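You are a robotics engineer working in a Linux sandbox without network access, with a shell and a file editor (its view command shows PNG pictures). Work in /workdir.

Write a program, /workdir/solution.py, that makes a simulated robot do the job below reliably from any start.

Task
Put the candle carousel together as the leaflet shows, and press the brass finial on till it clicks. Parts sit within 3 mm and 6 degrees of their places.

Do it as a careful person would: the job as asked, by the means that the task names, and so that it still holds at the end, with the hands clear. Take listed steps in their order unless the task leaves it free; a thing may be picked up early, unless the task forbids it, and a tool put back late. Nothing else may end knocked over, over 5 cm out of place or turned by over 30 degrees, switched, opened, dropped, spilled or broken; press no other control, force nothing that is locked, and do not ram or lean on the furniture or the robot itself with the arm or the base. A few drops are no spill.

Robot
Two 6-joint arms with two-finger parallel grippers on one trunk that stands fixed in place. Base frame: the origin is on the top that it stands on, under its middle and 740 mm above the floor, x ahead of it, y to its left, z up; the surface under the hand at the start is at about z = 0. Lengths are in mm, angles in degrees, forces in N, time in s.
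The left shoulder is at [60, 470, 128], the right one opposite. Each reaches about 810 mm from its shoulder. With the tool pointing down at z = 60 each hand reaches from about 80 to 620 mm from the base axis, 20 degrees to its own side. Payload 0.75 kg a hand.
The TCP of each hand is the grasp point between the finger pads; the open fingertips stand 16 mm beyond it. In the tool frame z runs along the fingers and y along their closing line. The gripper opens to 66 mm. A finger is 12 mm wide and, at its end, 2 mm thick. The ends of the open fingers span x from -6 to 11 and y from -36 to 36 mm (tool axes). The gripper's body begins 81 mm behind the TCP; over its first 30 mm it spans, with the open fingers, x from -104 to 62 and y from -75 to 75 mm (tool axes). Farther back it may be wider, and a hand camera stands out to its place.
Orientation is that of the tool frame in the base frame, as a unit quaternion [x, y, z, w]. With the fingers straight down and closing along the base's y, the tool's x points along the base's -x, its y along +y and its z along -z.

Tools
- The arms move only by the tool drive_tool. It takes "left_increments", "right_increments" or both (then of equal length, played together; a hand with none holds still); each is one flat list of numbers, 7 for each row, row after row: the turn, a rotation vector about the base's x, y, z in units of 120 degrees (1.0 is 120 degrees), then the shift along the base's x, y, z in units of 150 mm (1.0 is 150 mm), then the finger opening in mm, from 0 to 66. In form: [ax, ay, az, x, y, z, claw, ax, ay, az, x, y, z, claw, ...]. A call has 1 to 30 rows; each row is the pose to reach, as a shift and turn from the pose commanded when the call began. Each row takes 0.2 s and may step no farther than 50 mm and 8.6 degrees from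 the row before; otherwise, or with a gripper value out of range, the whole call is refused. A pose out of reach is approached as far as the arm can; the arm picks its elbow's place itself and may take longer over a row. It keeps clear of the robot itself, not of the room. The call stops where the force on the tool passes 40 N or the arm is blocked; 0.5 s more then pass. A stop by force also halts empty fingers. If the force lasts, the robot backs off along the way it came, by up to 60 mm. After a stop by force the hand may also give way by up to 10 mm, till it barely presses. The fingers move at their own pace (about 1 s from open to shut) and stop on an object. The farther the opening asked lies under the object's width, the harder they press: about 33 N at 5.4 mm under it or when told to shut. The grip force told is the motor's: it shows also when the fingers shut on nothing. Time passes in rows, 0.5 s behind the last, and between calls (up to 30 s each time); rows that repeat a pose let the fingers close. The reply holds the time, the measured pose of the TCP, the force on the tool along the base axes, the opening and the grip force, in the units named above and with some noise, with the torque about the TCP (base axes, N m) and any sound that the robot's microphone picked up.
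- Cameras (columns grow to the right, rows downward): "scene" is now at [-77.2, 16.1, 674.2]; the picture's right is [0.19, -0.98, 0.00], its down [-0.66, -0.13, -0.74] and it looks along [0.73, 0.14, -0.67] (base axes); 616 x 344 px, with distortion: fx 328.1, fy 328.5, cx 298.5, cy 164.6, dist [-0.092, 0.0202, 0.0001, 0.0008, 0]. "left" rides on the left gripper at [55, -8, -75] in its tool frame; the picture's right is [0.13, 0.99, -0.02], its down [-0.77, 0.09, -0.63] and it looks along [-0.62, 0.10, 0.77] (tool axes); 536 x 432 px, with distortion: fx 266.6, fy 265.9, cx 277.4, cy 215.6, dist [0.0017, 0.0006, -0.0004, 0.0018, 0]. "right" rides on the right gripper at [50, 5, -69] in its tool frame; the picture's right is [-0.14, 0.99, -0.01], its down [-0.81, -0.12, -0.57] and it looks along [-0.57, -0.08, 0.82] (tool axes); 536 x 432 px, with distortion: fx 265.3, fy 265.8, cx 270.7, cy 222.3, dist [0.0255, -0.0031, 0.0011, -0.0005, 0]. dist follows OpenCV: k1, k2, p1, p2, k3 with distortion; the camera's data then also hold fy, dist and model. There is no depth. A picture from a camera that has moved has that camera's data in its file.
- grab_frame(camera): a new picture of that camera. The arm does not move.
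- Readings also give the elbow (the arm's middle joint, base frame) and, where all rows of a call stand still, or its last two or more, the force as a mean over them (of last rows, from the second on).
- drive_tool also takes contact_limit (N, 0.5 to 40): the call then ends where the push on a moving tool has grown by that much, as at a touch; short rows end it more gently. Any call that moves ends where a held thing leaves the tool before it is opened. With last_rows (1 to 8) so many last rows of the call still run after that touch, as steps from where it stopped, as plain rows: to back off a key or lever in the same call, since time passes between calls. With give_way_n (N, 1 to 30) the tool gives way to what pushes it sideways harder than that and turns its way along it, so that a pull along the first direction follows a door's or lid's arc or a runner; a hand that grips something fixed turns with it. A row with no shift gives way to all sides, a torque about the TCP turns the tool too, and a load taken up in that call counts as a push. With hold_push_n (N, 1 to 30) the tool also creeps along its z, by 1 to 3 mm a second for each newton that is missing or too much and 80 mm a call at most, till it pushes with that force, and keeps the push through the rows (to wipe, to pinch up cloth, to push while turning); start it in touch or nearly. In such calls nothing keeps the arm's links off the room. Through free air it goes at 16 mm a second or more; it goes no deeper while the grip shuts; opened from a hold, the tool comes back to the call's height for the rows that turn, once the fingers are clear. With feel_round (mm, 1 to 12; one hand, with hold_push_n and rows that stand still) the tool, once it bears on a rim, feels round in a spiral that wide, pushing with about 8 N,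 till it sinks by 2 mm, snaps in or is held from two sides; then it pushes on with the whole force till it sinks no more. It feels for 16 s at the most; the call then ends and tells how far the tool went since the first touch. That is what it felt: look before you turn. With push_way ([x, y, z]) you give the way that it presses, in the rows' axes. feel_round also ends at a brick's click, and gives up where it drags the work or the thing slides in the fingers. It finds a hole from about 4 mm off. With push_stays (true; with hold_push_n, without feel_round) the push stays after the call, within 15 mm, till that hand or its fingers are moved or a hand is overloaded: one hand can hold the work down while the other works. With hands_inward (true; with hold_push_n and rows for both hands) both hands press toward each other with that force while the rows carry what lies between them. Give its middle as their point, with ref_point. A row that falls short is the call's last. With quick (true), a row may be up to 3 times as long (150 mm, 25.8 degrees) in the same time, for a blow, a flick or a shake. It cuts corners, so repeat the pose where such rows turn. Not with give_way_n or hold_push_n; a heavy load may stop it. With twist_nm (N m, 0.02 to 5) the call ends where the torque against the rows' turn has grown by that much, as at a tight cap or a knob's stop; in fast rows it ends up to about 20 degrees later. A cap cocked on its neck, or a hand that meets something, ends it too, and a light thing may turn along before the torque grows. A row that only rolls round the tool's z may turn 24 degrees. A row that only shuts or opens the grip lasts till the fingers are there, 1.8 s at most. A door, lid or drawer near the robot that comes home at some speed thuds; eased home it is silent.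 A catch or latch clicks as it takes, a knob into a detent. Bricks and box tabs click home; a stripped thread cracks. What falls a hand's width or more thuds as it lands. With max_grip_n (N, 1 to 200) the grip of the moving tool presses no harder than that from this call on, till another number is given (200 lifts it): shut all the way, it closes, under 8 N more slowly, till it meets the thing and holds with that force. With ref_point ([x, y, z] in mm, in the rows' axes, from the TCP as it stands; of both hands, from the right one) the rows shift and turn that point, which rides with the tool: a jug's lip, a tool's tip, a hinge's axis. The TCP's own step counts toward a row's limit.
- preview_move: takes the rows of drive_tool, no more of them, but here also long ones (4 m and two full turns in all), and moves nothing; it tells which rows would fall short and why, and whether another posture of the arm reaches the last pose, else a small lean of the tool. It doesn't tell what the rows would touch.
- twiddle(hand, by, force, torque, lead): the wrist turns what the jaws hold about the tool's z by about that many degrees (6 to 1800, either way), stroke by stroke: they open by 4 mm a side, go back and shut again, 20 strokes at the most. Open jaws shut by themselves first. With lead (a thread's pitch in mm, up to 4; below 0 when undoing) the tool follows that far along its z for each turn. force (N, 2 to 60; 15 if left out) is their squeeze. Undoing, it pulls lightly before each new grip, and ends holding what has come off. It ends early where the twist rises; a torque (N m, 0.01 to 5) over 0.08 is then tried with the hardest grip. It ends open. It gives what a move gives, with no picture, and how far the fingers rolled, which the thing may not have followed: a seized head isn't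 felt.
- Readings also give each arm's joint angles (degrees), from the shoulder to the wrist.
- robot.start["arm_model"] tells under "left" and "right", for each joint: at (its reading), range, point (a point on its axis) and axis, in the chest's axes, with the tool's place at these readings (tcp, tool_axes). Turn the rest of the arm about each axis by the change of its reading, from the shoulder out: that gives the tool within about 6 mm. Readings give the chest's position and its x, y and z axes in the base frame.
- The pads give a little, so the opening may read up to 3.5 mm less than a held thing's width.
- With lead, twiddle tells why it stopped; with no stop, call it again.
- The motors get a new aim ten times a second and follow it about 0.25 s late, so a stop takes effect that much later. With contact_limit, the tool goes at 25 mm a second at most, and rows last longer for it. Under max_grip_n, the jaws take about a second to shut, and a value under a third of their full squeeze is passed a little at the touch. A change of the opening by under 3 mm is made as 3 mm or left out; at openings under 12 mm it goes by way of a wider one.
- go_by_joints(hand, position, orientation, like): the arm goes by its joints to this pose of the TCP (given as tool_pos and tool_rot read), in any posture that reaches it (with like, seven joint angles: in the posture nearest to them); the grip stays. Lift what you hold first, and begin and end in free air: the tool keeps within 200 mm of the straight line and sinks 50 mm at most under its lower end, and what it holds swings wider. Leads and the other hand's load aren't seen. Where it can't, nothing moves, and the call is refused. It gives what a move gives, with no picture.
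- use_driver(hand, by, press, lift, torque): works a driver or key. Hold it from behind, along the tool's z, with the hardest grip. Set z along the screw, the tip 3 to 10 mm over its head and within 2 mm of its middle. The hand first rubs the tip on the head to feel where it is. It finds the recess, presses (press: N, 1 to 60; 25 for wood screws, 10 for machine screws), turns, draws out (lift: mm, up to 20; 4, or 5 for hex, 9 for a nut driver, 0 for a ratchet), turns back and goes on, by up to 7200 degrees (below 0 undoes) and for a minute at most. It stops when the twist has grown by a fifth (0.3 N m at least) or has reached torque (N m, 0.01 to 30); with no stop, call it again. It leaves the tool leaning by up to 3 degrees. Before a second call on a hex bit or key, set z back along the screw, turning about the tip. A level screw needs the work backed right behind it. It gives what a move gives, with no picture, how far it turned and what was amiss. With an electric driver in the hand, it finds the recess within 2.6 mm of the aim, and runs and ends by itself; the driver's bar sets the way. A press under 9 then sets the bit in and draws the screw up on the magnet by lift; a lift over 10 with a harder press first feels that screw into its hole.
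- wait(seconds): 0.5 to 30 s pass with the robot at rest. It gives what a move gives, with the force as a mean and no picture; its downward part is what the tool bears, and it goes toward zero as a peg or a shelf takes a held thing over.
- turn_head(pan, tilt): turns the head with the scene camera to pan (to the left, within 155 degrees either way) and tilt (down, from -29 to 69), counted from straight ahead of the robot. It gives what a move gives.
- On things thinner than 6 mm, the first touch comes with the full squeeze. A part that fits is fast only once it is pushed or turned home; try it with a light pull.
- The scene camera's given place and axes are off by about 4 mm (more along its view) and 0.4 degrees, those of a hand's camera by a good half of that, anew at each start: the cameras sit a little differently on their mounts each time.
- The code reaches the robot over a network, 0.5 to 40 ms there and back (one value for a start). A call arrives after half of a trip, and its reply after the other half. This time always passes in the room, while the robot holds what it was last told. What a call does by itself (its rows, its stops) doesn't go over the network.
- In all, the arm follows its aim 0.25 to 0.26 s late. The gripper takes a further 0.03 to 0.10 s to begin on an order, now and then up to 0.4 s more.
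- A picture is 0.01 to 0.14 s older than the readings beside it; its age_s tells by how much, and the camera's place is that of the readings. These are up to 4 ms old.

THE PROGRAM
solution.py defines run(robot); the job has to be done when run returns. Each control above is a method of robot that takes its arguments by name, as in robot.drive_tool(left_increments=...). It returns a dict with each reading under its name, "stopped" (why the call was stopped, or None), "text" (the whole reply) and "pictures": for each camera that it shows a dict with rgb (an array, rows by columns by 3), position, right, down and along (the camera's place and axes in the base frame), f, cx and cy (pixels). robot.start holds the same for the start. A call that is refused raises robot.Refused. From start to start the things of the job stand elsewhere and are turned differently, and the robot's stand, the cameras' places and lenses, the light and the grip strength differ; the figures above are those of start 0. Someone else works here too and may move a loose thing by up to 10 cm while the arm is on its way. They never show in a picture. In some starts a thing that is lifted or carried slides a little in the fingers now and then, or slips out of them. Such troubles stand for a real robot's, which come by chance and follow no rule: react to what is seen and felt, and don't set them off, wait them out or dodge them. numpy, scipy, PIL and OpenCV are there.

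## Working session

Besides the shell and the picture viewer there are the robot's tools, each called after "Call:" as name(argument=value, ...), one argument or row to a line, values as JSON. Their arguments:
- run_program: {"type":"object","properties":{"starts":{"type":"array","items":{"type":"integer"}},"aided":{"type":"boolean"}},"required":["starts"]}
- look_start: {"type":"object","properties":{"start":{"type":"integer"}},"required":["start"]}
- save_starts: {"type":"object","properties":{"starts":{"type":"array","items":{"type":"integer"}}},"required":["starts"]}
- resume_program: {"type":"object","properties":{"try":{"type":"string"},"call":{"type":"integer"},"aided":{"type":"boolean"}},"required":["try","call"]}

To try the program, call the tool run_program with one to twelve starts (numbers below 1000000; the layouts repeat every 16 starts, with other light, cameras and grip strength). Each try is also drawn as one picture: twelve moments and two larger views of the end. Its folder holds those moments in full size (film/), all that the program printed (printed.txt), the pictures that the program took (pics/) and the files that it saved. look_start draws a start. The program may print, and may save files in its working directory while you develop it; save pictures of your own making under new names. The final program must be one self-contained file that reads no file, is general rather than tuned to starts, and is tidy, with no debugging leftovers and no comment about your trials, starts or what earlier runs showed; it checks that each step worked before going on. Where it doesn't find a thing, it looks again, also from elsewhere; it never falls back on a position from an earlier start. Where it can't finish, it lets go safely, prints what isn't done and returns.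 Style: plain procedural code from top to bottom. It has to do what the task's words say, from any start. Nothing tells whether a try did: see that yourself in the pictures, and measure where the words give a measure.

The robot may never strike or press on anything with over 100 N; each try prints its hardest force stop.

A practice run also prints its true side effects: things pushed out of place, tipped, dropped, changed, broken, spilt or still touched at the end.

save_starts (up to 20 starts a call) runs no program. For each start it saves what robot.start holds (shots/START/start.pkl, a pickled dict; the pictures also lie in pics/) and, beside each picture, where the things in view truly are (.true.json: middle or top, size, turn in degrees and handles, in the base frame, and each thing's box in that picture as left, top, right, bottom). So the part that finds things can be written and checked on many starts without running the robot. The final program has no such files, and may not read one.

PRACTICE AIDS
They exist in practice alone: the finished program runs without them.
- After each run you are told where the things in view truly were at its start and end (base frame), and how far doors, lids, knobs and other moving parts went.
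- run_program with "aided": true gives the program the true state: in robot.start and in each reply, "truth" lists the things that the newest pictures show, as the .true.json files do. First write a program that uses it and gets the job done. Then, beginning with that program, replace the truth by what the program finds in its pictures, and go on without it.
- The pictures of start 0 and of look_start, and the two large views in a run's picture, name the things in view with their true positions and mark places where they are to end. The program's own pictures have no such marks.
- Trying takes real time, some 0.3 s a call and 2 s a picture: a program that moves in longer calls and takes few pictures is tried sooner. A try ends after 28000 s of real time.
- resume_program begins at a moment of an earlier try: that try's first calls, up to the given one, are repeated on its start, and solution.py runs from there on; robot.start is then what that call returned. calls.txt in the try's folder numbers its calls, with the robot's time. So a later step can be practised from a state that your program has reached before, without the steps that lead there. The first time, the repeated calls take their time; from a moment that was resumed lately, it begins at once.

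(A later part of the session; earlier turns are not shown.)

```bash
cd /workdir && cat dev/src/85_plans*
```

```text
# ---------------------------------------------------------------- planning how to take a part and where to put it

# For each part: its width between the pads, the turns that leave it alike, and the spots (x, z) to take it by, the best first.
ROUND = range(0, 360, 10)
HOLDS = {"spindle": (9.6, (0, 180), ((0, 70), (0, 100))), "toadstool": (27.8, ROUND, ((0, 38.6),)),
         "tree": (26, ROUND, ((0, 22), (0, 37))), "pillar": (17.6, ROUND, ((0, 64.5), (0, 113))),
         "candle": (14.1, ROUND, ((0, 42), (0, 56))), "cross": (22, (0, 90, 180, 270), ((30, 5), (46, 5))),
         "hub": (53, ROUND, ((0, 10),)), "vane": (11.4, (0,), ((14, 6.5), (28, 6.5), (42, 6.5))),
         "finial": (21.4, ROUND, ((0, 25.6),))}
FLAT_SIDES = {"vane": [1, 2], "cross": [1]}  # their own axes along which the parts that aren't round get clamped
PAD = np.array([3, 0, 8.5])  # the spot between the fingers that holds a part, in the tool's frame


def width_of(world, name):
    return HOLDS[name][0] * world.size


def spots_of(world, name):
    return np.insert(HOLDS[name][2], 1, 0, 1) * world.size


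def room_in_hand(world, name, tools):
    """How far a part stays from all of the hand but the pads, for tool poses in the part's frame."""
    hand = hand_balls(width_of(world, name))
    hand = carried(tools, hand[hand[:, 2] < -20])
    return (cKDTree(world.shapes[name].skin).query(hand[..., :3], distance_upper_bound=50)[0] - hand[..., 3]).min(1)


def grips(world, name):
    """The proper ways to hold a part: the tool's poses in the part's frame, and what speaks against each."""
    spots = spots_of(world, name)
    courses = range(0, 180, 15) if name == "spindle" else (0,) if HOLDS[name][1] is ROUND else (0, 180)
    spot, course, tilt, roll = np.array(list(product(range(len(spots)), courses, range(0, 130, 6), (0, 180)))).T
    tools = shift(spots[spot]) @ pointing(course, tilt, roll) @ shift(-PAD)
    free = room_in_hand(world, name, tools)
    costs = 0.5 * spot + 0.6 * (roll > 0) + (np.maximum(0, tilt - 40) / 25) ** 2 + np.exp(-free / 2)
    return Record(tools=tools[free > 0.5], costs=costs[free > 0.5])


def stations(room, arm, tools, opening, lift):
    """How awkward it is to stand at each of the tool poses and to rise from there, and the postures for it."""
    low, high = (np.stack([joints_for(arm, shift(Z * z) @ tools, bend) for bend in (1, -1)]) for z in (0, lift))
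    ease = np.minimum(leeway(low), leeway(high))
    costs = 4 * np.exp(-ease / 3) + (low[..., 3] / 130) ** 2 + (abs(high - low).max(-1) / 30) ** 2
    costs = np.where(ease > 1, costs, np.inf)
    low, high = (np.where((costs[0] <= costs[1])[..., None], *joints) for joints in (low, high))
    costs = costs.min(0)
    for joints in (low, high):
        valid = np.isfinite(costs)
        bulk = arm_balls(arm, joints[valid], hand_balls(min(66, opening)))
        free = gaps(room, bulk, 14)
        crowding = (bulk[..., 3] / 8 * (np.exp(-free / 4) - np.exp(-14 / 4))).sum(1)
        costs[valid] += np.where(free.min(1) > 0, crowding, np.inf)
    return costs, low


def best_stations(world, room, arm, name, pose, tools, lift):
    """For each grip, the best of the part's like turns to stand at: its cost, the part's pose and the posture."""
    poses = pose @ turn(Z, HOLDS[name][1])
    costs, joints = stations(room, arm, poses[:, None] @ tools, width_of(world, name) + 12, lift)
    best = costs.argmin(0), np.arange(len(tools))
    return Record(costs=costs[best], poses=poses[best[0]], joints=joints[best])


def free_seats(world, name, table):
    """The seats in which, as far as is known, nothing stands."""
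    taken = np.array([-1000 * Z] + [place_of(part)[:3, 3] for part in world.parts
                                    if (part.seat if table is HOMES else part.known and part.parent.name != "hand")])
    free = [seat for seat in seats(world, name, table) if norm(taken - seat_pose(seat)[:3, 3], axis=1).min() > 4]
    if name == "spindle":  # its two holes are to lie side by side before the arm that brings the figures
        for seat in free:
            seat.pose = seat.pose @ turn(Z, 90 + heading(apply(inverse(seat_pose(seat)), SHOULDERS["left"])))
    return free


def gate_over(room, arm, joints, seat, bulk):
    """The way from the open to just above a seat, if there is one."""
    hover = joints_for(arm, shift(Z * (seat.depth + 12)) @ tool_at(arm, joints), bend_of(joints))
    gate = way_out(room, arm, hover, bulk)
    return gate if gate.tightest > 1 and gate.free > 12 else None


def proper_picks(world, arm, parts):
    """Picks whose grip also serves in a free seat."""
    name = parts[0].name
    held, homes, room = grips(world, name), free_seats(world, name, HOMES), surroundings(world)
    goals = [best_stations(world, room, arm, name, seat_pose(seat), held.tools, seat.depth + 12) for seat in homes]
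    for part in parts:
        pick = best_stations(world, surroundings(world, [part]), arm, name, place_of(part), held.tools, 25)
        whim = part.setbacks * 2 * world.random.uniform(0.5, 1.5, len(held.tools))
        for seat, goal in zip(homes, goals):
            costs = pick.costs + held.costs + goal.costs + whim
            for i in np.argsort(costs)[:4]:
                yield Record(cost=costs[i], part=part, arm=arm, joints=pick.joints[i], seat=seat, goal=goal.joints[i],
                             grip=inverse(place_of(part)) @ pick.poses[i] @ held.tools[i])


def rough_picks(world, arm, parts):
    """Picks that serve only to lay a part down in a better way; the fingers may close on it askew."""
    random, count = world.random, 80000
    for part in parts:
        poses, spots = place_of(part) @ turn(Z, random.choice(HOLDS[part.name][1], count)), spots_of(world, part.name)
        spots = spots[0] + np.outer(random.uniform(-0.3, 1, count), spots[-1] - spots[0])
        course, tilt, roll, rise = random.uniform((-90, 0, -110, 0), (90, 75, 110, 3), (count, 4)).T
        tools = (shift((poses @ shift(spots))[:, :3, 3] + np.outer(rise, Z))
                 @ pointing(course + heading(middle_of(part) - SHOULDERS[arm.name]), tilt, roll) @ shift(-PAD))
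        closing = abs(inverse(poses) @ tools)[:, :3, 1]
        skews = np.arcsin(closing[:, 0 if part.name in FLAT_SIDES else 2]) / DEG
        if part.name in FLAT_SIDES:
            skews = np.hypot(0.8 * skews, 0.6 * np.arccos(closing[:, FLAT_SIDES[part.name]].max(1)) / DEG)
        usable = np.nonzero((skews < 55) & (leeway(joints_for(arm, tools, 1)) > 1))[0]
        usable = usable[np.argsort(skews[usable] * random.random(len(usable)))[:2500]]
        costs, joints = stations(surroundings(world, [part]), arm, tools[usable], width_of(world, part.name) + 18, 20)
        costs += (skews[usable] / 13) ** 2 + part.setbacks * 2 * random.uniform(0.5, 1.5, len(costs))
        for i in np.argsort(costs)[:60]:
            yield Record(cost=costs[i], part=part, arm=arm, joints=joints[i], seat=None,
                         grip=inverse(place_of(part)) @ tools[usable[i]])


def plan_pick(world, name):
    """Chooses a part, an arm, a grip, how wide to open the fingers and the way in. Parts that can hardly be reached go first."""
    def options(picks, parts):
        return sorted((pick for arm in world.arms for pick in picks(world, arm, parts) if np.isfinite(pick.cost)),
                      key=lambda pick: pick.cost)

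    def first_open(picks):
        for pick in picks:
            loaded = np.vstack([hand_balls(width_of(world, name)), carried(inverse(pick.grip), part_balls(pick.part))])
            if pick.seat and not gate_over(surroundings(world, [pick.part]), pick.arm, pick.goal, pick.seat, loaded + [0, 0, 0, 1]):
                continue
            for spare, needed in ((26, 2.3), (18, 1), (12, 1), (26, 0), (18, 0), (12, 0)):
                pick.opening = min(66, width_of(world, name) + spare)
                hand = hand_balls(pick.opening)
                pick.gate = way_out(room, pick.arm, pick.joints, hand)
                if min(pick.gate.tightest, *clearance(room, pick.arm, pick.joints[None], hand)) > needed and pick.gate.free > 12:
                    return pick

    room, parts = surroundings(world), loose(world, name)
    proper = options(proper_picks, parts)
    remote = [part for part in parts if not any(pick.part is part for pick in proper)
              and min(norm(middle_of(part) - shoulder) for shoulder in SHOULDERS.values()) > 660]
    if pick := first_open(options(rough_picks, remote) + proper) or first_open(options(rough_picks, parts)):
        return pick
    for part in parts:
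        part.setbacks += 1
        forget(world, part)
    raise Trouble(f"no grip reaches the {name}")


def resting_places(world, arm):
    """Free spots on the table, as seats without depth. Where the grip lets the part only lean there, it is left to tip over."""
    part, random, count = arm.load, world.random, 40000
    leans = np.maximum(0, random.uniform(-40, 130, count))
    poses = (shift(random.uniform((250, -560, 0), (680, 560, 0), (count, 3))) @ turn(Z, random.uniform(0, 360, count))
             @ turn(X, leans) @ turn(Z, random.uniform(0, 360, count)) @ RESTS[part.name][0]
             @ turn(Z, random.choice(HOLDS[part.name][1], count)))
    poses[:, 2, 3] = -(poses[:, 2, :3] @ part.shape.corners.T).min(1)
    tools = place_of(world.table) @ poses @ inverse(part.pose)
    usable = (leeway(joints_for(arm, tools, 1)) > 4) & ((apply(tools, GRIPPER[:, :3])[..., 2] - GRIPPER[:, 3]).min(1) > 0)
    poses, leans = poses[usable], leans[usable]
    points = apply(poses, some(part.shape.skin, 20))
    free = surroundings(world).coarse.query(apply(place_of(world.table), points), distance_upper_bound=60)[0].min(1)
    usable = np.nonzero(np.minimum(free, room_on_table(world, points).min(1) - 40) > 25 + leans / 4)[0]
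    return [Record(carrier=world.table, pose=poses[i], depth=0, lean=leans[i]) for i in usable[np.argsort(leans[usable])[:400]]]


def plan_place(world, arm):
    """Chooses where the held part goes: home if the grip allows it, else to a place from which another grip does."""
    part, room, homes = arm.load, surroundings(world), free_seats(world, arm.load.name, HOMES)

    def reachable(places):
        for seat in places:
            goal = best_stations(world, room, arm, part.name, seat_pose(seat), inverse(part.pose)[None], seat.depth + 12)
            seat.cost, seat.joints, seat.pose = goal.costs[0], goal.joints[0], inverse(place_of(seat.carrier)) @ goal.poses[0]
        return [seat for seat in places if np.isfinite(seat.cost)]

    def first_open(options):
        for seat in sorted(options, key=lambda seat: seat.cost):
            seat.gate = gate_over(room, arm, seat.joints, seat, bulk_of(arm))
            if seat.gate:
                return seat

    if part.misses < 3 and (seat := first_open(reachable(homes))):
        return seat
    held = grips(world, part.name)
    finals = [held.costs + np.min([best_stations(world, room, other, part.name, seat_pose(seat), held.tools, seat.depth + 12).costs
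                                   for seat in homes], 0, initial=30) for other in world.arms]
    options = sorted(reachable(resting_places(world, arm)), key=lambda seat: seat.cost + seat.lean / 2)[:120]
    for seat in options:
        regrips = [best_stations(world, room, other, part.name, seat_pose(seat), held.tools[best], 25).costs + costs[best]
                   for other, costs in zip(world.arms, finals) for best in [np.argsort(costs)[:12]]]
        seat.cost += seat.lean / 2 + np.min(regrips, initial=60)
    if seat := first_open(options):
        return seat
    raise Trouble(f"there is no place for the {part.name}")


def plan_sweep(world, teams, opening, riders, motion):
    """Chooses a team of arms, each with one of its tool poses, to lead the riders through most of a motion of the first."""
    room, fixed, hand = surroundings(world), surroundings(world, riders), hand_balls(opening)

    def best_way(arm, tools, sweep):
        costs, joints = stations(room, arm, tools, opening, 20)
        valid = np.isfinite(costs)
        costs[valid] += stations(fixed, arm, sweep[-1] @ tools[valid], opening, 20)[0]
        for i in np.argsort(costs)[:np.isfinite(costs).sum()]:
            path = joints_for(arm, sweep @ tools[i], bend_of(joints[i]))
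            if leeway(path).min() > 1 and abs(np.diff(path, axis=0)).max() < 14:
                gate = way_out(room, arm, joints[i], hand)
                if min(gate.tightest, clearance(fixed, arm, path, hand).min()) > 1:
                    return Record(cost=costs[i], arm=arm, tool=tools[i], path=path, gate=gate)

    pivot, eased, plans = shift(place_of(riders[0])[:3, 3]), np.sin(np.linspace(0, 90, 29) * DEG) ** 2, []
    for share, team in product((1, 0.8, 0.65, 0.5, 0.35, 0.2), teams):
        sweep = pivot @ twist(np.outer(share * eased, motion)) @ inverse(pivot)
        ways = [best_way(arm, tools, sweep) for arm, tools in team]
        if all(ways):
            plans.append(Record(cost=sum(way.cost + 3 / share for way in ways), ways=ways, sweep=sweep, opening=opening,
                                body=riders[0]))
    if not plans:
        raise Trouble(f"the arms cannot move the {riders[0].name}")
    return min(plans, key=lambda plan: plan.cost)


def plan_base_move(world, way, degrees):
    """Both hands take opposite cups from outside, under the candles."""
    course, tilt, height = np.array(list(product(range(145, 216, 7), range(22, 67, 4), (9.5, 11)))).T
    tools = [seat_pose(cup) @ shift(np.outer(height * world.size, Z)) @ pointing(course + heading(cup.pose[:3, 3]), tilt) @ shift(-PAD)
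             for cup in seats(world, "candle", HOMES)]
    teams = [list(zip(world.arms, (tools[k], tools[k - 2]))) for k in range(4)]
    return plan_sweep(world, teams, 34, [world.bodies[0], *fitted(world)],
                      np.r_[way, 0, 0, np.clip(degrees + 4 * np.sign(degrees), -70, 70) * DEG])


def plan_hub_turn(world, degrees):
    """One hand goes astride a vane with open fingers; some of its way is lost in the play."""
    held, vanes = grips(world, "vane").tools, fitted(world, "vane")
    spots = shift(apply(held, PAD))
    tools = np.vstack([place_of(vane) @ (spots @ shift(Z * 2) @ turn(Z, skew) @ inverse(spots) @ held)[spots[:, 0, 3] < 35]
                       for vane in vanes for skew in (0, -15, 15, -30, 30)])
    return plan_sweep(world, [[(arm, tools)] for arm in world.arms], 26, fitted(world, "hub") + vanes,
                      np.r_[0, 0, 0, 0, 0, (degrees + 10 * np.sign(degrees)) * DEG])


def way_to_better_place(world):
    """The free straight way that brings the base nearest to both arms, and how far it is from them before and after."""
    base = world.bodies[0]
    centre, room = place_of(base)[:3, 3], surroundings(world, [base, *fitted(world)])
    ways = np.array(list(product(range(-200, 41, 5), range(-120, 121, 5), [0.0])))
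    free = room.fine.query(centre + 5 * Z + np.linspace(0 * ways, ways, 8))[0]
    ways = ways[free.min(0) >= min(base.shape.corners[:, 0].max() + 18, free[0, 0])]
    before, after = (np.max([norm((spots - shoulder)[..., :2], axis=-1) for shoulder in SHOULDERS.values()], 0)
                     for spots in (centre, centre + ways))
    best = (np.maximum(after, 590) + 0.1 * norm(ways, axis=1)).argmin()
    return ways[best], before, after[best]


def turn_toward(world, arm, name, within):
    """The least turn of the carousel that brings a free seat so near to the side which the arm reaches best."""
    centre = place_of(world.bodies[0])[:3, 3]
    turns = [wrap(heading(SHOULDERS[arm.name] + 60 * X - centre) - heading(seat_pose(seat)[:3, 3] - place_of(seat.carrier)[:3, 3]))
             for seat in free_seats(world, name, HOMES)]
    least = min(turns, key=abs)
    return least - np.clip(least, -within, within)


def plan_preparation(world, name):
    """The move of the base or of the hub, if any, that is needed to bring a seat for that part within easy reach."""
    _, arm = min(((norm(middle_of(part) - SHOULDERS[arm.name]), arm) for part in loose(world, name) for arm in world.arms),
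                 key=lambda pair: pair[0])
    held, room, degrees = grips(world, name), surroundings(world), 0
    if name in ("toadstool", "tree", "pillar", "candle") and not any(
            (best_stations(world, room, arm, name, seat_pose(seat), held.tools, seat.depth + 12).costs + held.costs).min() < 4
            for seat in free_seats(world, name, HOMES)):
        degrees = turn_toward(world, arm, name, 90 if name == "pillar" else 40)
    way, before, after = way_to_better_place(world)
    if degrees or before > max(680, after + 25):
        return plan_base_move(world, way, degrees)
    if name == "vane" and fitted(world, "vane") and turn_toward(world, arm, name, 25):
        return plan_hub_turn(world, turn_toward(world, arm, name, 0))
```

```bash
cd /workdir && cat dev/src/70_room* dev/src/75_motion*
```

```text
# ---------------------------------------------------------------- keeping clear of things

ROOMY = 32  # the clearance that quick moves need
LEAFLET_BERTH = 1.06  # the elbows pass close by the leaflet's corners, so it counts as this much larger
FIST = np.array([(0, 0, -20, 45), (0, 35, -85, 45), (0, -35, -85, 45), (-65, 0, -120, 50), (0, 0, -160, 45)])


class Trouble(Exception):
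    """A step did not go as planned."""


def partner(world, arm):
    return world.arms[arm is world.arms[0]]


def thinned(points, pitch):
    return points[np.unique((points / pitch).round() @ [1, 1e3, 1e6], return_index=True)[1]]


def part_balls(part):
    return np.insert(thinned(part.shape.skin, 10), 3, 1, 1)


def bulk_of(arm, hand=hand_balls):
    """The hand and what it holds, as balls in the tool's frame."""
    return np.vstack([hand(arm.gap)] + ([carried(arm.load.pose, part_balls(arm.load))] if arm.load else []))


def surroundings(world, but=(), floor=0):
    """The things that stand about; unknown ones may reach up to the floor. Postures of the other arm go into room.company."""
    skipped = [*but, *(arm.load for arm in world.arms)]
    points = np.vstack([-1000 * Z] + [apply(place_of(body), body.shape.skin * (LEAFLET_BERTH if body.name == "leaflet" else 1))
                                      for body in world.bodies if body.known and body not in skipped])
    fine, coarse = (cKDTree(cloud, 48, balanced_tree=False) for cloud in (points, thinned(points, 7)))
    return Record(world=world, fine=fine, coarse=coarse, floor=floor, company=[])


def gaps(room, bulk, enough):
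    """How far each ball is from the table and the things on it."""
    radii = bulk[..., 3]
    distances = bulk[..., 2] - place_of(room.world.table)[2, 3] - room.floor * (bulk[..., 0] > 220)
    for small, large, tree in ((0, 6, room.fine), (6, 14, room.coarse), (14, 50, room.coarse)):
        group = (radii > small) & (radii <= large)
        distances[group] = np.minimum(distances[group], tree.query(bulk[group][:, :3], distance_upper_bound=large + enough)[0])
    return np.minimum(distances - radii, enough)


def clearance(room, arm, joints, bulk):
    """How far an arm is from everything, up to ROOMY, for any number of postures."""
    result, valid = np.full(joints.shape[:-1], -99.0), np.isfinite(joints).all(-1)
    result[valid] = gaps(room, arm_balls(arm, joints[valid], bulk), ROOMY).min(-1)
    ours = arm_balls(arm, joints[valid], FIST)[:, :, None]
    for other in room.company:
        theirs = arm_balls(partner(room.world, arm), other, FIST)
        apart = norm(ours[..., :3] - theirs[:, :3], axis=-1) - ours[..., 3] - theirs[:, 3]
        result[valid] = np.minimum(result[valid], apart.min((1, 2)) - 15)
    return result


def bend_of(joints):
    return 1 if joints[4] > 0 else -1


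def way_out(room, arm, joints, bulk):
    """The best straight way from a posture into the open: where it ends, and its tightest spot."""
    tool, lengths = tool_at(arm, joints), np.arange(7, 170, 7)
    back, home = -tool[:3, 2], unit((SHOULDERS[arm.name] - tool[:3, 3]) * [1, 1, 0])
    ways = unit([Z, Z + back, back, back * [1, 1, 0.3], 2 * Z + home, Z + home])
    paths = joints_for(arm, shift(ways[:, None] * lengths[:, None]) @ tool, bend_of(joints))
    smooth = abs(np.diff(paths, axis=1, prepend=np.broadcast_to(joints, (len(ways), 1, 6)))).max(2) < 15
    paths[~(smooth & (leeway(paths) > min(0, leeway(joints) - 1)))] = np.nan
    free = clearance(room, arm, paths, bulk)
    tightest = np.minimum.accumulate(free, axis=1)
    merits = 25 * np.tanh(tightest / 6) + np.minimum(tightest, 14) + 0.6 * free - 0.03 * lengths
    best = np.unravel_index(merits.argmax(), merits.shape)
    return Record(joints=paths[best], tightest=tightest[best], free=free[best])


def route(room, arm, start, goal, bulk):
    """Postures to pass on the way from one posture to another, with the arm raised as far as needed."""
    def tightest(a, b):
        return clearance(room, arm, np.linspace(a, b, int(abs(b - a) @ [0.5, 0.5, 0.4, 0.15, 0.2, 0.1]) + 2), bulk).min()

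    wanted = min(tightest(start, start), tightest(goal, goal)) - 3
    best, stops = tightest(start, goal), [goal]
    for height in np.linspace(8, 60, 90):
        if best >= wanted:
            break
        shares = np.sort(np.clip(room.world.random.uniform(-0.5, 1.5, (room.world.random.integers(1, 3), 6)), 0, 1), 0)
        raised = start + (goal - start) * shares
        raised[:, 1:3] -= room.world.random.uniform((0.2, -0.7), (1, 0.7), (len(raised), 2)) * height
        tried = [*np.clip(raised, LOWEST + 3, HIGHEST - 3), goal]
        free = min(tightest(a, b) for a, b in zip([start] + tried, tried))
        if free > best and leeway(np.array(tried[:-1])).min() > -6:
            best, stops = free, tried
    if best < min(12, wanted):
        raise Trouble(f"the {arm.name} arm has no free way")
    return stops


# ---------------------------------------------------------------- moving the arms
# Friction gives each joint some play: it follows its aim only once that leads by enough. Both the middle and the
# width of the play grow with the weight that the joint bears. Figures are in degrees and N m, one for each joint.

WEIGHTS = ((1, (20, 0, 200), 7.8), (2, (0, 0, 150), 7.4), (5, (-9, 0, -111), 8.3))  # link, where on it, N
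SAG = np.array([0, 0.147, 0.11, 0.7, 0.2, 0])
PLAY, PLAY_BY_WEIGHT = np.array([0.15, 0.3, 0.5, 0.25, 0.25, 0.22]), np.array([0, 0.1, 0, 0, 0, 0])
DROOP = np.array([0, 0.32, 0, 0, 0, 0])
SCATTER = np.array([0.07, 0.11, 0.15, 0.15, 0.16, 0.14])
STIFFNESS = np.array([2.5, 6, 6.5, 1.2, 3.7, 0.2])


def lag(arm, joints, sides):
    """How far the joints stand from their aims after moving up (side 1) or down (-1), or in the middle of their play (0)."""
    chain = frames(arm, joints)
    torques = sum(-weight / 1000 * levers(arm, joints, apply(chain[..., j, :, :], np.array(at)))[..., 2, :] * (np.arange(6) <= j)
                  for j, at, weight in WEIGHTS)
    learnt = arm.lags[0] * (1 - sides) / 2 + arm.lags[1] * (1 + sides) / 2
    return DROOP + SAG * torques - sides * (PLAY + PLAY_BY_WEIGHT * abs(torques)) + learnt


def aim_for(arm, joints, sides):
    return joints - arm.offsets - lag(arm, joints, sides)


def command(world, control, aims, **arguments):
    """Calls the robot, and keeps track of the arms' aims and of their loads."""
    reply = control(**arguments)
    take_readings(world, reply)
    halted = (reply["stopped"] or "commanded pose is now" in reply["text"]
              or any(abs(arm.reading - aim).max() > 25 for arm, aim in aims))
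    for arm, aim in aims:
        arm.aim = arm.reading if halted else aim
    for arm in world.arms:
        if arm.load and arm.gap < arm.held_gap / 3:
            lost, arm.load = arm.load, None
            forget(world, lost)
            raise Trouble(f"the {lost.name} slipped out of the fingers")
    if halted:
        raise Trouble(f"a move stopped short: {reply['stopped']}")
    if "leant on" in reply["text"]:
        raise Trouble("an arm touched something")


def swing(world, arm, joints):
    """A quick move through open space, with all joints turning evenly; in rows where the robot's own way is refused."""
    aim = aim_for(arm, joints, np.sign(joints - posture(arm)))
    tool = frames(arm, aim)[-1]
    try:
        command(world, world.robot.go_by_joints, [(arm, aim)], hand=arm.name, position=tool[:3, 3].tolist(),
                orientation=Rotation.from_matrix(tool[:3, :3]).as_quat().tolist(), like=np.insert(aim * arm.signs, 2, 0).tolist())
    except world.robot.Refused:
        note("REFUSED swing", posture(arm).round(), joints.round())  # DEV
        drive(world, arm, np.linspace(arm.aim, aim, int(abs(aim - arm.aim).max() / 3) + 2)[1:])
    note("swing", arm.name, joints.round(), "err", posture(arm) - joints)  # DEV


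def play(world, tracks):
    """One call with a row for each aim, for one arm or for both."""
    options = {}
    for arm, aims in tracks:
        start, tools = frames(arm, arm.aim)[-1], frames(arm, aims)[:, -1]
        turns = Rotation.from_matrix(tools[:, :3, :3] @ start[:3, :3].T).as_rotvec(degrees=True)
        rows = np.c_[turns / 120, (tools[:, :3, 3] - start[:3, 3]) / 150, np.full(len(aims), arm.claw)]
        options[arm.name + "_increments"] = rows.round(7).ravel().tolist()
    command(world, world.robot.drive_tool, [(arm, aims[-1]) for arm, aims in tracks], **options)


def drive(world, arm, aims):
    """Plays any number of aims; long steps are cut up."""
    tools = frames(arm, [arm.aim, *aims])[:, -1]
    strides = [max(norm(d[:3]) / 45, norm(d[3:]) / DEG / 8) for d in map(untwist, inverse(tools[:-1]) @ tools[1:])]
    aims = np.vstack([np.linspace(a, b, int(stride) + 2)[1:] for a, b, stride in zip([arm.aim, *aims], aims, strides)])
    for batch in np.array_split(aims, (len(aims) + 29) // 30):
        play(world, [(arm, batch)])


def set_claw(world, arm, opening):
    arm.claw = float(min(opening, 66))
    drive(world, arm, [arm.aim] * 2)


def follow(world, arm, path, freely=True):
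    """Leads the joints along postures; those that are to stay rest in the middle of their play. Free moves teach the lags."""
    start = posture(arm)
    path = np.vstack([start, path])
    sides = np.sign(np.diff(path, axis=0)) * (np.ptp(path, axis=0) > 0.02)
    aims = aim_for(arm, path[1:], sides)
    drive(world, arm, [aim_for(arm, start, 0.7 * sides[0]), *aims, aims[-1]])
    note("motion", arm.name, start, path[-1], posture(arm), sides[-1], arm.reading - arm.aim, len(path), freely)  # DEV
    if freely:
        stuck = (posture(arm) - start) * sides[-1] < 0.03
        surprise = np.clip(posture(arm) - path[-1] - 0.1 * stuck * sides[-1], -0.5, 0.5)
        arm.lags = np.clip(arm.lags + 0.25 * surprise * (sides[-1] == [[-1], [1]]), -0.8, 0.8)


def glide(world, arm, goal, pace=8, freely=True):
    """Moves the tool straight to a pose, by so many millimetres a row."""
    tool = place_of(arm.hand)
    way = untwist(inverse(tool) @ goal)
    rows = int(max(norm(way[:3]), norm(way[3:]) * 150) / pace) + 1
    path = joints_for(arm, tool @ twist(np.linspace(0 * way, way, rows + 1)[1:]), bend_of(posture(arm)))
    if leeway(path).min() < -5 or abs(np.diff([posture(arm), *path], axis=0)).max() > 30:
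        raise Trouble(f"a pose is out of the {arm.name} arm's reach")
    follow(world, arm, path, freely)
    note("glide", arm.name, (goal[:3, 3] - tool[:3, 3]).round(), "err", place_of(arm.hand)[:3, 3] - goal[:3, 3], "F", world.reply[arm.name + "_contact_force"])  # DEV


def line_up(world, arm, goal, tip, within):
    """Brings a point that rides with the tool closely to its place, each time with the few joints that serve best."""
    weights = 1 / errors((within, within, 1.5), 1.0)
    for count in range(14):
        tool = place_of(arm.hand)
        miss = np.r_[apply(goal, tip) - apply(tool, tip), untwist(goal @ inverse(tool))[3:]] * weights
        if max(norm(miss[:2]), abs(miss[2]), norm(miss[3:])) < 1:
            break
        J = weights[:, None] * levers(arm, posture(arm), apply(tool, tip)) * DEG
        choices = np.array(list(product((0, 1), repeat=6))[1:])
        steps = np.linalg.pinv(J * choices[:, None]) @ miss
        costs = ((steps @ J.T - miss) ** 2).sum(1) + 0.3 * choices @ ((J * SCATTER) ** 2).sum(0)
        follow(world, arm, posture(arm) + steps[costs.argmin()])
    note("line_up", count, miss[:3] / weights[:3])  # DEV


def press(world, arm, point, force):
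    """Leans on what is under the point with about that force, by giving each joint its share of it."""
    torques = force @ levers(arm, posture(arm), point)[:3] / 1000
    follow(world, arm, posture(arm) + np.outer((0.5, 1), torques / STIFFNESS), freely=False)


def back_out(world, arm):
    """Leaves a tight spot on a straight way."""
    room = surroundings(world)
    if clearance(room, arm, posture(arm)[None], bulk_of(arm))[0] < ROOMY - 8:
        room.company = [posture(partner(world, arm))]
        way = way_out(room, arm, posture(arm), bulk_of(arm))
        if np.isfinite(way.joints).all():
            glide(world, arm, tool_at(arm, way.joints))


def travel(world, arm, joints, floor=0):
    """Goes to a posture in the open, round whatever is in the way."""
    if abs(joints - posture(arm)).max() > 0.5:
        back_out(world, arm)
        room = surroundings(world, floor=floor)
        room.company = [posture(partner(world, arm))]
        for stop in route(room, arm, posture(arm), joints, bulk_of(arm)):
            swing(world, arm, stop)


def open_hand(world, arm, opening=66):
    """Sets the fingers of an empty hand, where they have room for it."""
    if not arm.load and arm.claw != opening:
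        back_out(world, arm)
        set_claw(world, arm, opening)


def park(world, arm):
    travel(world, arm, solve(arm, shift(SHOULDERS[arm.name] + [270, 0, 160]) @ pointing(0, 20)))
    open_hand(world, arm)
```

```bash
cd /workdir && cat dev/src/60_search* dev/src/40_estimate*
```

```text
# ---------------------------------------------------------------- searching pictures for things

# For each colour: log(red / green), log(green / blue) and log(brightness), then how far each of them varies.
PALETTE = np.array([(-0.5, 0.29, 4.7, 0.22, 0.2, 0.5), (0.65, 0.6, 5.3, 0.2, 0.28, 0.4), (0.95, 0.13, 4.95, 0.35, 0.25, 0.5),
                    (0.27, 0.18, 4.45, 0.15, 0.16, 0.4), (0.04, 0.1, 5.45, 0.1, 0.12, 0.45),
                    (0.3, 0.8, 4.7, 0.16, 0.27, 0.6), (0.24, 0.4, 5.15, 0.13, 0.17, 0.5), (0, 0, 5, 0.2, 0.2, 0.6)],
                   np.float32)
# How well each thing's shape usually fits its edges in a picture.
CLARITY = {**dict.fromkeys(SHAPES, 0.72), **dict.fromkeys(FURNITURE, 0.45),
           "pillar": 0.52, "tree": 0.54, "finial": 0.57, "candle": 0.66}
BENCH = np.array([[150, -640], [820, 640]])
ASPECTS = unit([d for d in product(range(-2, 3), repeat=3) if max(map(abs, d)) == 2] + np.array([0.03, 0.02, 0.01]))


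def likeness(view, colour):
    """How well each pixel matches a colour."""
    if colour not in view.colours:
        red, green, blue = np.log(blur(np.asarray(view.picture["rgb"], np.float32), 1) + 8).transpose(2, 0, 1)
        tint = np.dstack([red - green, green - blue, np.maximum(red, green)])
        view.colours[colour] = np.exp(-0.5 * (((tint - PALETTE[colour, :3]) / PALETTE[colour, 3:]) ** 2).sum(2))
    return view.colours[colour]


def aspects(form):
    """For each side from which a shape may be seen: some edge samples and some points of its surface."""
    if form.aspects is None:
        edges, spots, skin = [], [], some(np.arange(len(form.skin)), 150)
        for eye in form.middle + ASPECTS * (250 + 2 * form.radius):
            picks, rim = outline(form, eye)
            weight = np.cumsum(norm(form.along[picks], axis=1) * (1 + rim[picks]))
            picks = picks[np.searchsorted(weight, np.linspace(0, weight[-1], 100, endpoint=False))]
            lifted = form.point[picks] + 0.15 * (form.first[picks] + form.second[picks])
            edges.append(some(picks[~hidden(form, eye, lifted)], 40))
            spots.append(some(skin[~hidden(form, eye, form.skin[skin], -0.3)], 16))
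        form.aspects = np.array(edges), np.array(spots)
    return form.aspects


def find_table_edges(world, view):
    """The table's far edge and its two ends, as frames whose x axis points off the table."""
    M, middle = inverse(place_of(view)) @ place_of(world.table), middle_of(named(world, "base")[0]) * [1, 1, 0]
    for side, span in ((0, (-520, 520)), (90, (-150, 300)), (-90, (-300, 150))):
        lines = (shift(middle) @ turn(Z, side + np.arange(-8, 8, 0.4))[:, None]
                 @ shift(np.outer(np.arange(*((380, 800) if side else (150, 450)), 3), X))).reshape(-1, 4, 4)
        score = 0
        for x in (-8, 8):
            pixels = project(view, apply(M @ lines, X * x + np.outer(np.linspace(*span, 50), Y)))
            score += (read_at(grain(view, 1.5), pixels) * doubled(np.gradient(pixels, axis=1))).sum((1, 2))
        world.table_edges.append(lines[score.argmax()])


def room_on_table(world, points):
    """How far points are from the table's edges."""
    return np.min([points[..., 0] - BENCH[0, 0]] + [-apply(inverse(edge), points)[..., 0] for edge in world.table_edges], 0)


def clear_of(view, bulk):
    """A mask of the pixels that the balls leave uncovered."""
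    mask, bulk = np.ones(view.picture["rgb"].shape[:2], np.float32), bulk[bulk[:, 2] > bulk[:, 3] + 8]
    for pixel, radius in zip(project(view, bulk[:, :3]).round(), view.picture["f"] * bulk[:, 3] / bulk[:, 2]):
        cv2.circle(mask, (int(pixel[0]), int(pixel[1])), int(radius + 0.7), 0, -1)
    return mask


def unexplained(world, view, but=()):
    """What is left of a view without the robot, the known parts and the known edges."""
    back = inverse(place_of(view))
    free = clear_of(view, np.vstack([view.robot] + [carried(back @ place_of(part), np.insert(part.shape.skin, 3, 1.7, 1))
                                                    for part in world.parts if part.known and part not in but]))
    novel = cv2.erode(free, np.ones((3, 3)))
    for body in world.bodies:
        if body.known and body.name in FURNITURE:
            pixels, tangents, _ = imaged(view, body.shape, back @ place_of(body), showing(world, view, body, 2000))
            ends = (pixels[:, None] + unit(tangents)[:, None] * [[-2], [2]]) * 16
            cv2.polylines(novel, list(ends.round().astype(np.int32)), False, 0.2, 3, cv2.LINE_8, 4)
    for edge in world.table_edges:
        band = apply(back @ place_of(world.table) @ edge @ shift(np.outer(range(-700, 700, 50), Y)),
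                     np.array([(-14, 0, 0), (14, 0, 0), (14, 50, 0), (-14, 50, 0)]))
        for piece in band[band[..., 2].min(1) > 40]:
            cv2.fillConvexPoly(novel, project(view, piece).round().astype(np.int32), 0)
    return Record(view=view, back=back, open=clear_of(view, view.robot), free=free, grain={0: grain(view, 0) * novel[..., None]})


def resemblance(form, poses, leftovers, sigma):
    """How much the views look as if the shape stood at each of the poses."""
    edges, spots = aspects(form)
    total, weights = np.zeros(len(poses)), np.zeros(len(poses))
    for left in leftovers:
        M = left.back @ poses
        middles = apply(M, form.middle)
        seen = np.nonzero(in_picture(left.view, project(left.view, middles)))[0]
        if len(seen):
            M, middles = M[seen], middles[seen]
            side = (np.einsum("ni,nij->nj", middles, M[:, :3, :3]) @ ASPECTS.T).argmin(1)
            pixels, onward, inside = (project(left.view, apply(M, points).astype(np.float32)) for points in (
                form.point[edges][side], (form.point + form.along)[edges][side], form.skin[spots][side]))
            edged = (read_at(grain(left, sigma), pixels) * doubled(onward - pixels)).sum(2)
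            edged = np.tanh(2 * edged).reshape(len(seen), 8, -1).mean(2)
            painted = sum(read_at(likeness(left.view, colour), inside) * (form.paint[spots][side] == colour)
                          for colour in set(form.paint))
            painted = (painted * read_at(left.free, inside)).mean(1)
            weight = np.minimum(1, form.radius * 12 / norm(middles, axis=1))
            total[seen] += weight * (edged.mean(1) - 0.3 * edged.std(1) + 0.1) * (painted + 0.05)
            weights[seen] += weight * read_at(left.open, inside).mean(1) ** 2
    return total / (weights + 0.5)


def hollowness(form, poses, leftovers):
    """How much darker the views are inside the shape's upper holes than round them, for each of the poses."""
    rims, total = (form.kind == HOLE) & (form.first[:, 2] > 0), 0
    for left in leftovers:
        inner, outer = (project(left.view, apply(left.back @ poses, form.point[rims] + form.outward[rims] * mm)) for mm in (-2, 2))
        inside, around = (read_at(left.view.light, pixels)[..., 0] + 0.004 for pixels in (inner, outer))
        total += (np.tanh(3 * (around - inside) / (around + inside)) * read_at(left.open, inner)).mean(1)
    return total / len(leftovers)


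def relief(world):
    """The height of the trays and the base over the table, on a 4 mm grid."""
    heights = np.zeros(np.ptp(BENCH, axis=0)[::-1] // 4 + 1, np.float32)
    for body in world.bodies:
        if body.known and body.name in ("base", "pillar tray", "vane tray"):
            points = apply(inverse(place_of(world.table)) @ place_of(body), body.shape.skin)
            cells = (np.clip(points[:, :2], *BENCH) - BENCH[0]) // 4
            np.maximum.at(heights, tuple(cells.T[::-1].astype(int)), points[:, 2])
    return heights


def guesses(world, name, leftovers):
    """Poses worth a closer look: in the part's seats, and at rest wherever there is something of its colour."""
    form, random, table = world.shapes[name], world.random, place_of(world.table)
    turns = RESTS[name] @ shift(-form.skin[form.paint == form.paint.min()].mean(0))
    lying = random.integers(len(turns), size=(300, 300))
    spots, heights = random.uniform(*BENCH, (300, 300, 2)), relief(world) * (name not in FURNITURE)
    levels = read_at(heights, (spots - BENCH[0]) / 4) - apply(turns, form.corners)[..., 2].min(1)[lying]
    total, weights = 0, 0.5
    for left in leftovers:
        pixels = project(left.view, apply(left.back @ table, np.dstack([spots, levels])).astype(np.float32))
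        busy = 0.05 + blur(norm(left.grain[0], axis=2), 4) if name not in FURNITURE else 1
        total += read_at(blur(likeness(left.view, form.paint.min()) * left.free, 2) * busy, pixels)
        weights += read_at(left.free, pixels)
    odds = (total / weights).astype(float).ravel() ** 3 + 1e-12
    odds *= spots[..., 1].ravel() * {"vane tray": 1, "pillar tray": -1}.get(name, 0) >= 0
    odds *= room_on_table(world, np.dstack([spots, levels])).ravel() > 0
    picks = random.choice(len(odds), 8000, p=odds / odds.sum())
    yaws = random.uniform(-1, 1, len(picks)) * (45 if name in FURNITURE else 180)
    leans = random.normal(size=(len(picks), 6)) * errors(0, 30) * random.random((len(picks), 1)) ** 2
    poses = (shift(np.insert(spots.reshape(-1, 2)[picks], 2, 0, 1)) @ turn(Z, yaws)
             @ twist(leans * (name not in FURNITURE)) @ turns[lying.ravel()[picks]])
    points = apply(poses, np.vstack([some(form.corners, 60), some(form.skin, 20)]))
    poses[:, 2, 3] += (read_at(heights, (points[..., :2] - BENCH[0]) / 4 - 0.5) - points[..., 2]).max(1)
    seated = [place_of(seat.carrier) @ seat.pose @ turn(Z, range(0, 360, 6))
              for seat in seats(world, name, RACKS) + seats(world, name, HOMES)]
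    return np.vstack([table @ poses, *seated])


def best_guesses(world, name, views, count):
    """The most promising poses for a kind of thing, each improved by trial and error, the best first."""
    form = world.shapes[name]
    leftovers = [unexplained(world, view) for view in views]
    poses = guesses(world, name, leftovers)
    scores, middles, kept = resemblance(form, poses, leftovers, 3), apply(poses, form.middle), []
    for _ in range(count):
        kept.append(scores.argmax())
        scores[norm(middles - middles[kept[-1]], axis=1) < form.radius / 2] *= 0.85
        scores[kept[-1]] = -1
    poses = poses[kept] @ shift(form.middle)
    free = np.array([2, 2, 0, 0, 0, 0.7] if name in FURNITURE else [0.8, 0.8, 0.4, 1.2, 1.2, 1.5])
    for sigma, step in ((3, 12), (3, 8), (3, 6), (3, 4), (1.5, 4), (1.5, 2), (1.5, 2), (1.5, 1), (0, 1), (0, 0.5)):
        moves = world.random.normal(size=(30, count, 6)) * free * errors(step, step) * np.linspace(0, 1.3, 30)[:, None, None]
        tries = shift(poses[:, :3, 3]) @ twist(moves) @ shift(-poses[:, :3, 3]) @ poses
        scores = resemblance(form, tries.reshape(-1, 4, 4) @ shift(-form.middle), leftovers, sigma).reshape(30, count)
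        poses, scores = tries[scores.argmax(0), np.arange(count)], scores.max(0)
    order = np.argsort(-scores)
    return poses[order] @ shift(-form.middle), scores[order]


def overlaps(world, thing):
    """Whether a part would sit inside something else, or lie sunk into what is under it."""
    points = apply(place_of(thing), some(thing.shape.skin, 60))
    depths = [outside(other.shape, apply(inverse(place_of(other)), points)) + (3 if other.name in FURNITURE else -3)
              for other in world.bodies if other.known and other is not thing
              and norm(middle_of(other) - middle_of(thing)) < other.shape.radius + thing.shape.radius]
    if abs(place_of(thing)[2, 2]) < 0.7:
        points = apply(inverse(place_of(world.table)), points)[None]
        depths.append(points[..., 2] + 3 - read_at(cv2.erode(relief(world), None), (points[..., :2] - BENCH[0]) / 4 - 0.5))
    return thing.name not in FURNITURE and any(np.mean(depth < 0) > 0.25 for depth in depths)


def best_views(world, thing, views):
    return sorted(views, key=lambda view: -len(showing(world, view, thing)))[:4]


def try_at(world, thing, pose, views):
    """Fits a thing of unknown place near a pose, in the views that show most of it."""
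    put(world, thing, world.table, inverse(place_of(world.table)) @ pose)
    loosen(world, thing, *(((12, 12, 0), (0, 0, 2)) if thing.name in FURNITURE else (3, 6)))
    if overlaps(world, thing):
        return Record(quality=0.0, count=0)
    return fit(world, thing, best_views(world, thing, views))


def turned_over(form):
    """Most parts look much the same this way up."""
    return shift(Z * 2 * np.median(form.skin[:, 2])) @ turn(X, 180)


def turn_over(world, part):
    """Takes a part to lie the other way up, in the same place."""
    part.pose = part.pose @ turned_over(part.shape)
    F = adjoint(turned_over(part.shape))
    world.spread[part.slot] = F @ world.spread[part.slot]
    world.spread[:, part.slot] = world.spread[:, part.slot] @ F.T


def lookalikes(thing, pose, rank):
    """A guessed pose, and those that it is easily mistaken for."""
    if thing.name == "base":
        return pose @ turn(Z, range(0, 90, 5 if rank < 2 else 90))
    return [pose, pose @ turned_over(thing.shape)] if pose[2, 2] < 0.7 or thing.name == "vane" else [pose]


def find(world, name, views, least):
    """Searches the views for the things of that name whose places aren't known; they must fit to that share of what is usual."""
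    missing = [body for body in named(world, name) if not body.known]
    if missing:
        poses, scores = best_guesses(world, name, views, 16 + 3 * len(missing))
        finds = []
        for rank in np.nonzero(scores > max(0.11, scores[0] / 2))[0]:
            for pose in lookalikes(missing[0], poses[rank], rank):
                match = try_at(world, missing[0], pose, views)
                merit = match.quality * match.count / (match.count + 10) / CLARITY[name]
                finds.append(Record(pose=pose, quality=match.quality, merit=merit + min(scores[rank], 0.3) / 2 - 0.1))
        for found in sorted(finds, key=lambda found: -found.merit - 0.04 * found.pose[2, 2]):
            if missing and found.merit > least:
                match = try_at(world, missing[0], found.pose, views)
                if match.quality > 0.9 * found.quality:
                    note("find", name, middle_of(missing[0]).round(), found.pose[2, 2], match.quality, match.count, found.merit)  # DEV
                    adopt(world, match)
                    if not overlaps(world, missing[0]):
                        missing.pop(0).known = True
    return not missing


# ---------------------------------------------------------------- where everything is
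# One Kalman filter holds the kit's size and six errors for each thing: the parts, the table, the arms' joints,
# the cameras and the places from which the last pictures were taken. A thing's pose is given in its parent's frame.

SLOTS, KEPT_VIEWS = 52, 16
HEAD = np.array([-77.0, 0, 674])


def new_thing(world, name, parent=None, pose=np.eye(4), mm=0.0, degrees=0.0):
    first = 1 + 6 * len(world.things)
    thing = Record(name=name, slot=slice(first, first + 6), shape=world.shapes.get(name), known=False,
                   seat=None, setbacks=0, misses=0)
    world.things.append(thing)
    put(world, thing, parent, pose, mm, degrees)
    return thing


def errors(mm, degrees):
    return np.r_[np.ones(3) * mm, np.ones(3) * degrees * DEG]


def put(world, thing, parent, pose, mm=0.0, degrees=0.0):
    """Forgets what was known of a thing's pose and starts anew."""
    thing.parent, thing.pose = parent, pose
    world.spread[thing.slot] = world.spread[:, thing.slot] = 0
    world.spread[thing.slot, thing.slot] = np.diag(errors(mm, degrees) ** 2)


def place_of(thing):
    return thing.pose if thing.parent is None else place_of(thing.parent) @ thing.pose


def middle_of(thing):
    return apply(place_of(thing), thing.shape.middle)


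def posture(arm):
    return arm.reading + arm.offsets


def leverage(world, thing):
    """How each error in the filter moves a thing in the room."""
    J = np.zeros((6, len(world.spread)))
    while thing is not None:
        if thing.name in SHOULDERS:
            J[:, thing.slot] = levers(thing, posture(thing), 0 * Z)
        else:
            J[:, thing.slot] = adjoint(place_of(thing))
        thing = thing.parent
    return J


def attach(world, thing, parent):
    """Lets a thing ride with another parent from where it is."""
    T = place_of(thing)
    F = adjoint(inverse(T)) @ (leverage(world, thing) - leverage(world, parent))
    world.spread[thing.slot] = F @ world.spread
    world.spread[:, thing.slot] = world.spread @ F.T
    thing.parent, thing.pose = parent, T if parent is None else inverse(place_of(parent)) @ T


def loosen(world, thing, mm, degrees, pivot=None):
    """Allows that a thing has shifted and turned (room's axes), about its middle or the given point."""
    A = adjoint(inverse(place_of(thing)) @ shift(middle_of(thing) if pivot is None else pivot))
    world.spread[thing.slot, thing.slot] += A * errors(mm, degrees) ** 2 @ A.T


def correct(world, change):
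    """Takes the estimated errors out of the size and the poses."""
    world.size *= 1 + change[0]
    for name, form in world.shapes.items():
        if name not in FIXED_SIZE:
            for field in ("point", "offsets", "centres", "radii", "corners", "skin", "middle", "radius"):
                setattr(form, field, getattr(form, field) * (1 + change[0]))
    for thing, step in zip(world.things, twist(change[1:].reshape(-1, 6))):
        if thing.name in SHOULDERS:
            thing.offsets = thing.offsets + change[thing.slot] / DEG
            thing.pose = frames(thing, posture(thing))[-1]
        else:
            thing.pose = thing.pose @ step


def tool_reading(reply, name):
    return twist([*reply[name + "_tool_pos"], *Rotation.from_quat(reply[name + "_tool_rot"]).as_rotvec()])


def camera_reading(picture):
    axes = np.array([picture["right"], picture["down"], picture["along"]]).T
    return twist([*picture["position"], *Rotation.from_matrix(axes).as_rotvec()])


def take_readings(world, reply):
    """Listens, and follows the arms. A hand's small error of its own fades and comes anew as the arm travels."""
    world.reply = reply  # DEV
    world.clicked |= bool(re.search("heard.*(snap|click)", reply["text"]))
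    for arm in world.arms:
        joints = np.delete(reply[arm.name + "_joint angles"], 2) * arm.signs
        finer = solve(arm, tool_reading(reply, arm.name), 1 if joints[4] > 0 else -1)
        if abs(finer - joints).max() < 1:
            joints = finer
        kept, slot = np.exp(-norm(joints - arm.reading) / 60), arm.hand.slot
        arm.reading, arm.gap = joints, reply[arm.name + "_finger_gap"]
        arm.pose = frames(arm, posture(arm))[-1]
        arm.hand.pose = twist(untwist(arm.hand.pose) * kept)
        world.spread[slot] *= kept
        world.spread[:, slot] *= kept
        world.spread[slot, slot] += np.diag(errors(0.3, 0.1) ** 2) * (1 - kept ** 2)


def new_world(robot, seed):
    world = Record(robot=robot, shapes={name: make() for name, make in SHAPES.items()}, size=1.0, things=[], arms=[],
                   spread=np.zeros((1 + 6 * SLOTS,) * 2), views=[], table_edges=[], clicked=False,
                   random=np.random.default_rng(seed))
    world.spread[0, 0] = 0.045 ** 2
    world.table = new_thing(world, "table", mm=(0, 0, 8), degrees=(0.05, 0.05, 0))
    world.head = new_thing(world, "head", None, shift(HEAD), 4, 0.4)
    reply = robot.wait(seconds=0.5)
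    for name, signs in (("left", (-1, 1, 1, -1, 1, -1)), ("right", (1,) * 6)):
        foot = new_thing(world, "foot", mm=(5, 3, 2.5), degrees=(0.3, 0.3, 0))
        arm = new_thing(world, name, foot, mm=np.array([0.8, 0.35, 0.35]) * DEG, degrees=2.3)
        arm.signs, arm.reading, arm.offsets, arm.load = np.array(signs), np.zeros(6), np.zeros(6), None
        arm.lags, arm.claw = np.zeros((2, 6)), 66.0
        arm.hand = new_thing(world, "hand", arm)
        arm.lens = Record(picture=robot.grab_frame(camera=name)["pictures"][name])
        mount = inverse(tool_reading(reply, name)) @ camera_reading(arm.lens.picture)
        arm.camera = new_thing(world, "camera", arm.hand, mount, 2.5, 0.3)
        arm.fingers = new_thing(world, "fingers", arm.hand)
        world.arms.append(arm)
    world.parts = [new_thing(world, name, world.table) for name, count in STEPS for _ in range(count)]
    world.bodies = [new_thing(world, name, world.table) for name in FURNITURE] + world.parts
    take_readings(world, reply)
    for arm in world.arms:
        arm.aim = arm.reading
    return world


def forget(world, body):
    """Marks a thing as lost; its last known place is kept as a hint for the search."""
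    attach(world, body, world.table)
    body.known, body.seat = False, None


def named(world, name):
    return [body for body in world.bodies if body.name == name]


def fitted(world, *names):
    """The parts of these names, or of any, that are in their places."""
    return [part for part in world.parts if part.seat and (part.name in names or not names)]


def loose(world, name):
    return [part for part in named(world, name) if part.known and not part.seat and part.parent.name != "hand"]


def seat_pose(seat):
    return place_of(seat.carrier) @ seat.pose


def seats(world, name, table):
    """The places for a kind of part, from HOMES or RACKS, at the kit's size."""
    if name not in table:
        return []
    carrier, poses, depth = table[name]
    return [Record(carrier=body, pose=shift(pose[:3, 3] * (world.size - 1)) @ pose, depth=depth * world.size)
            for body in named(world, carrier) if body.known for pose in poses]
```

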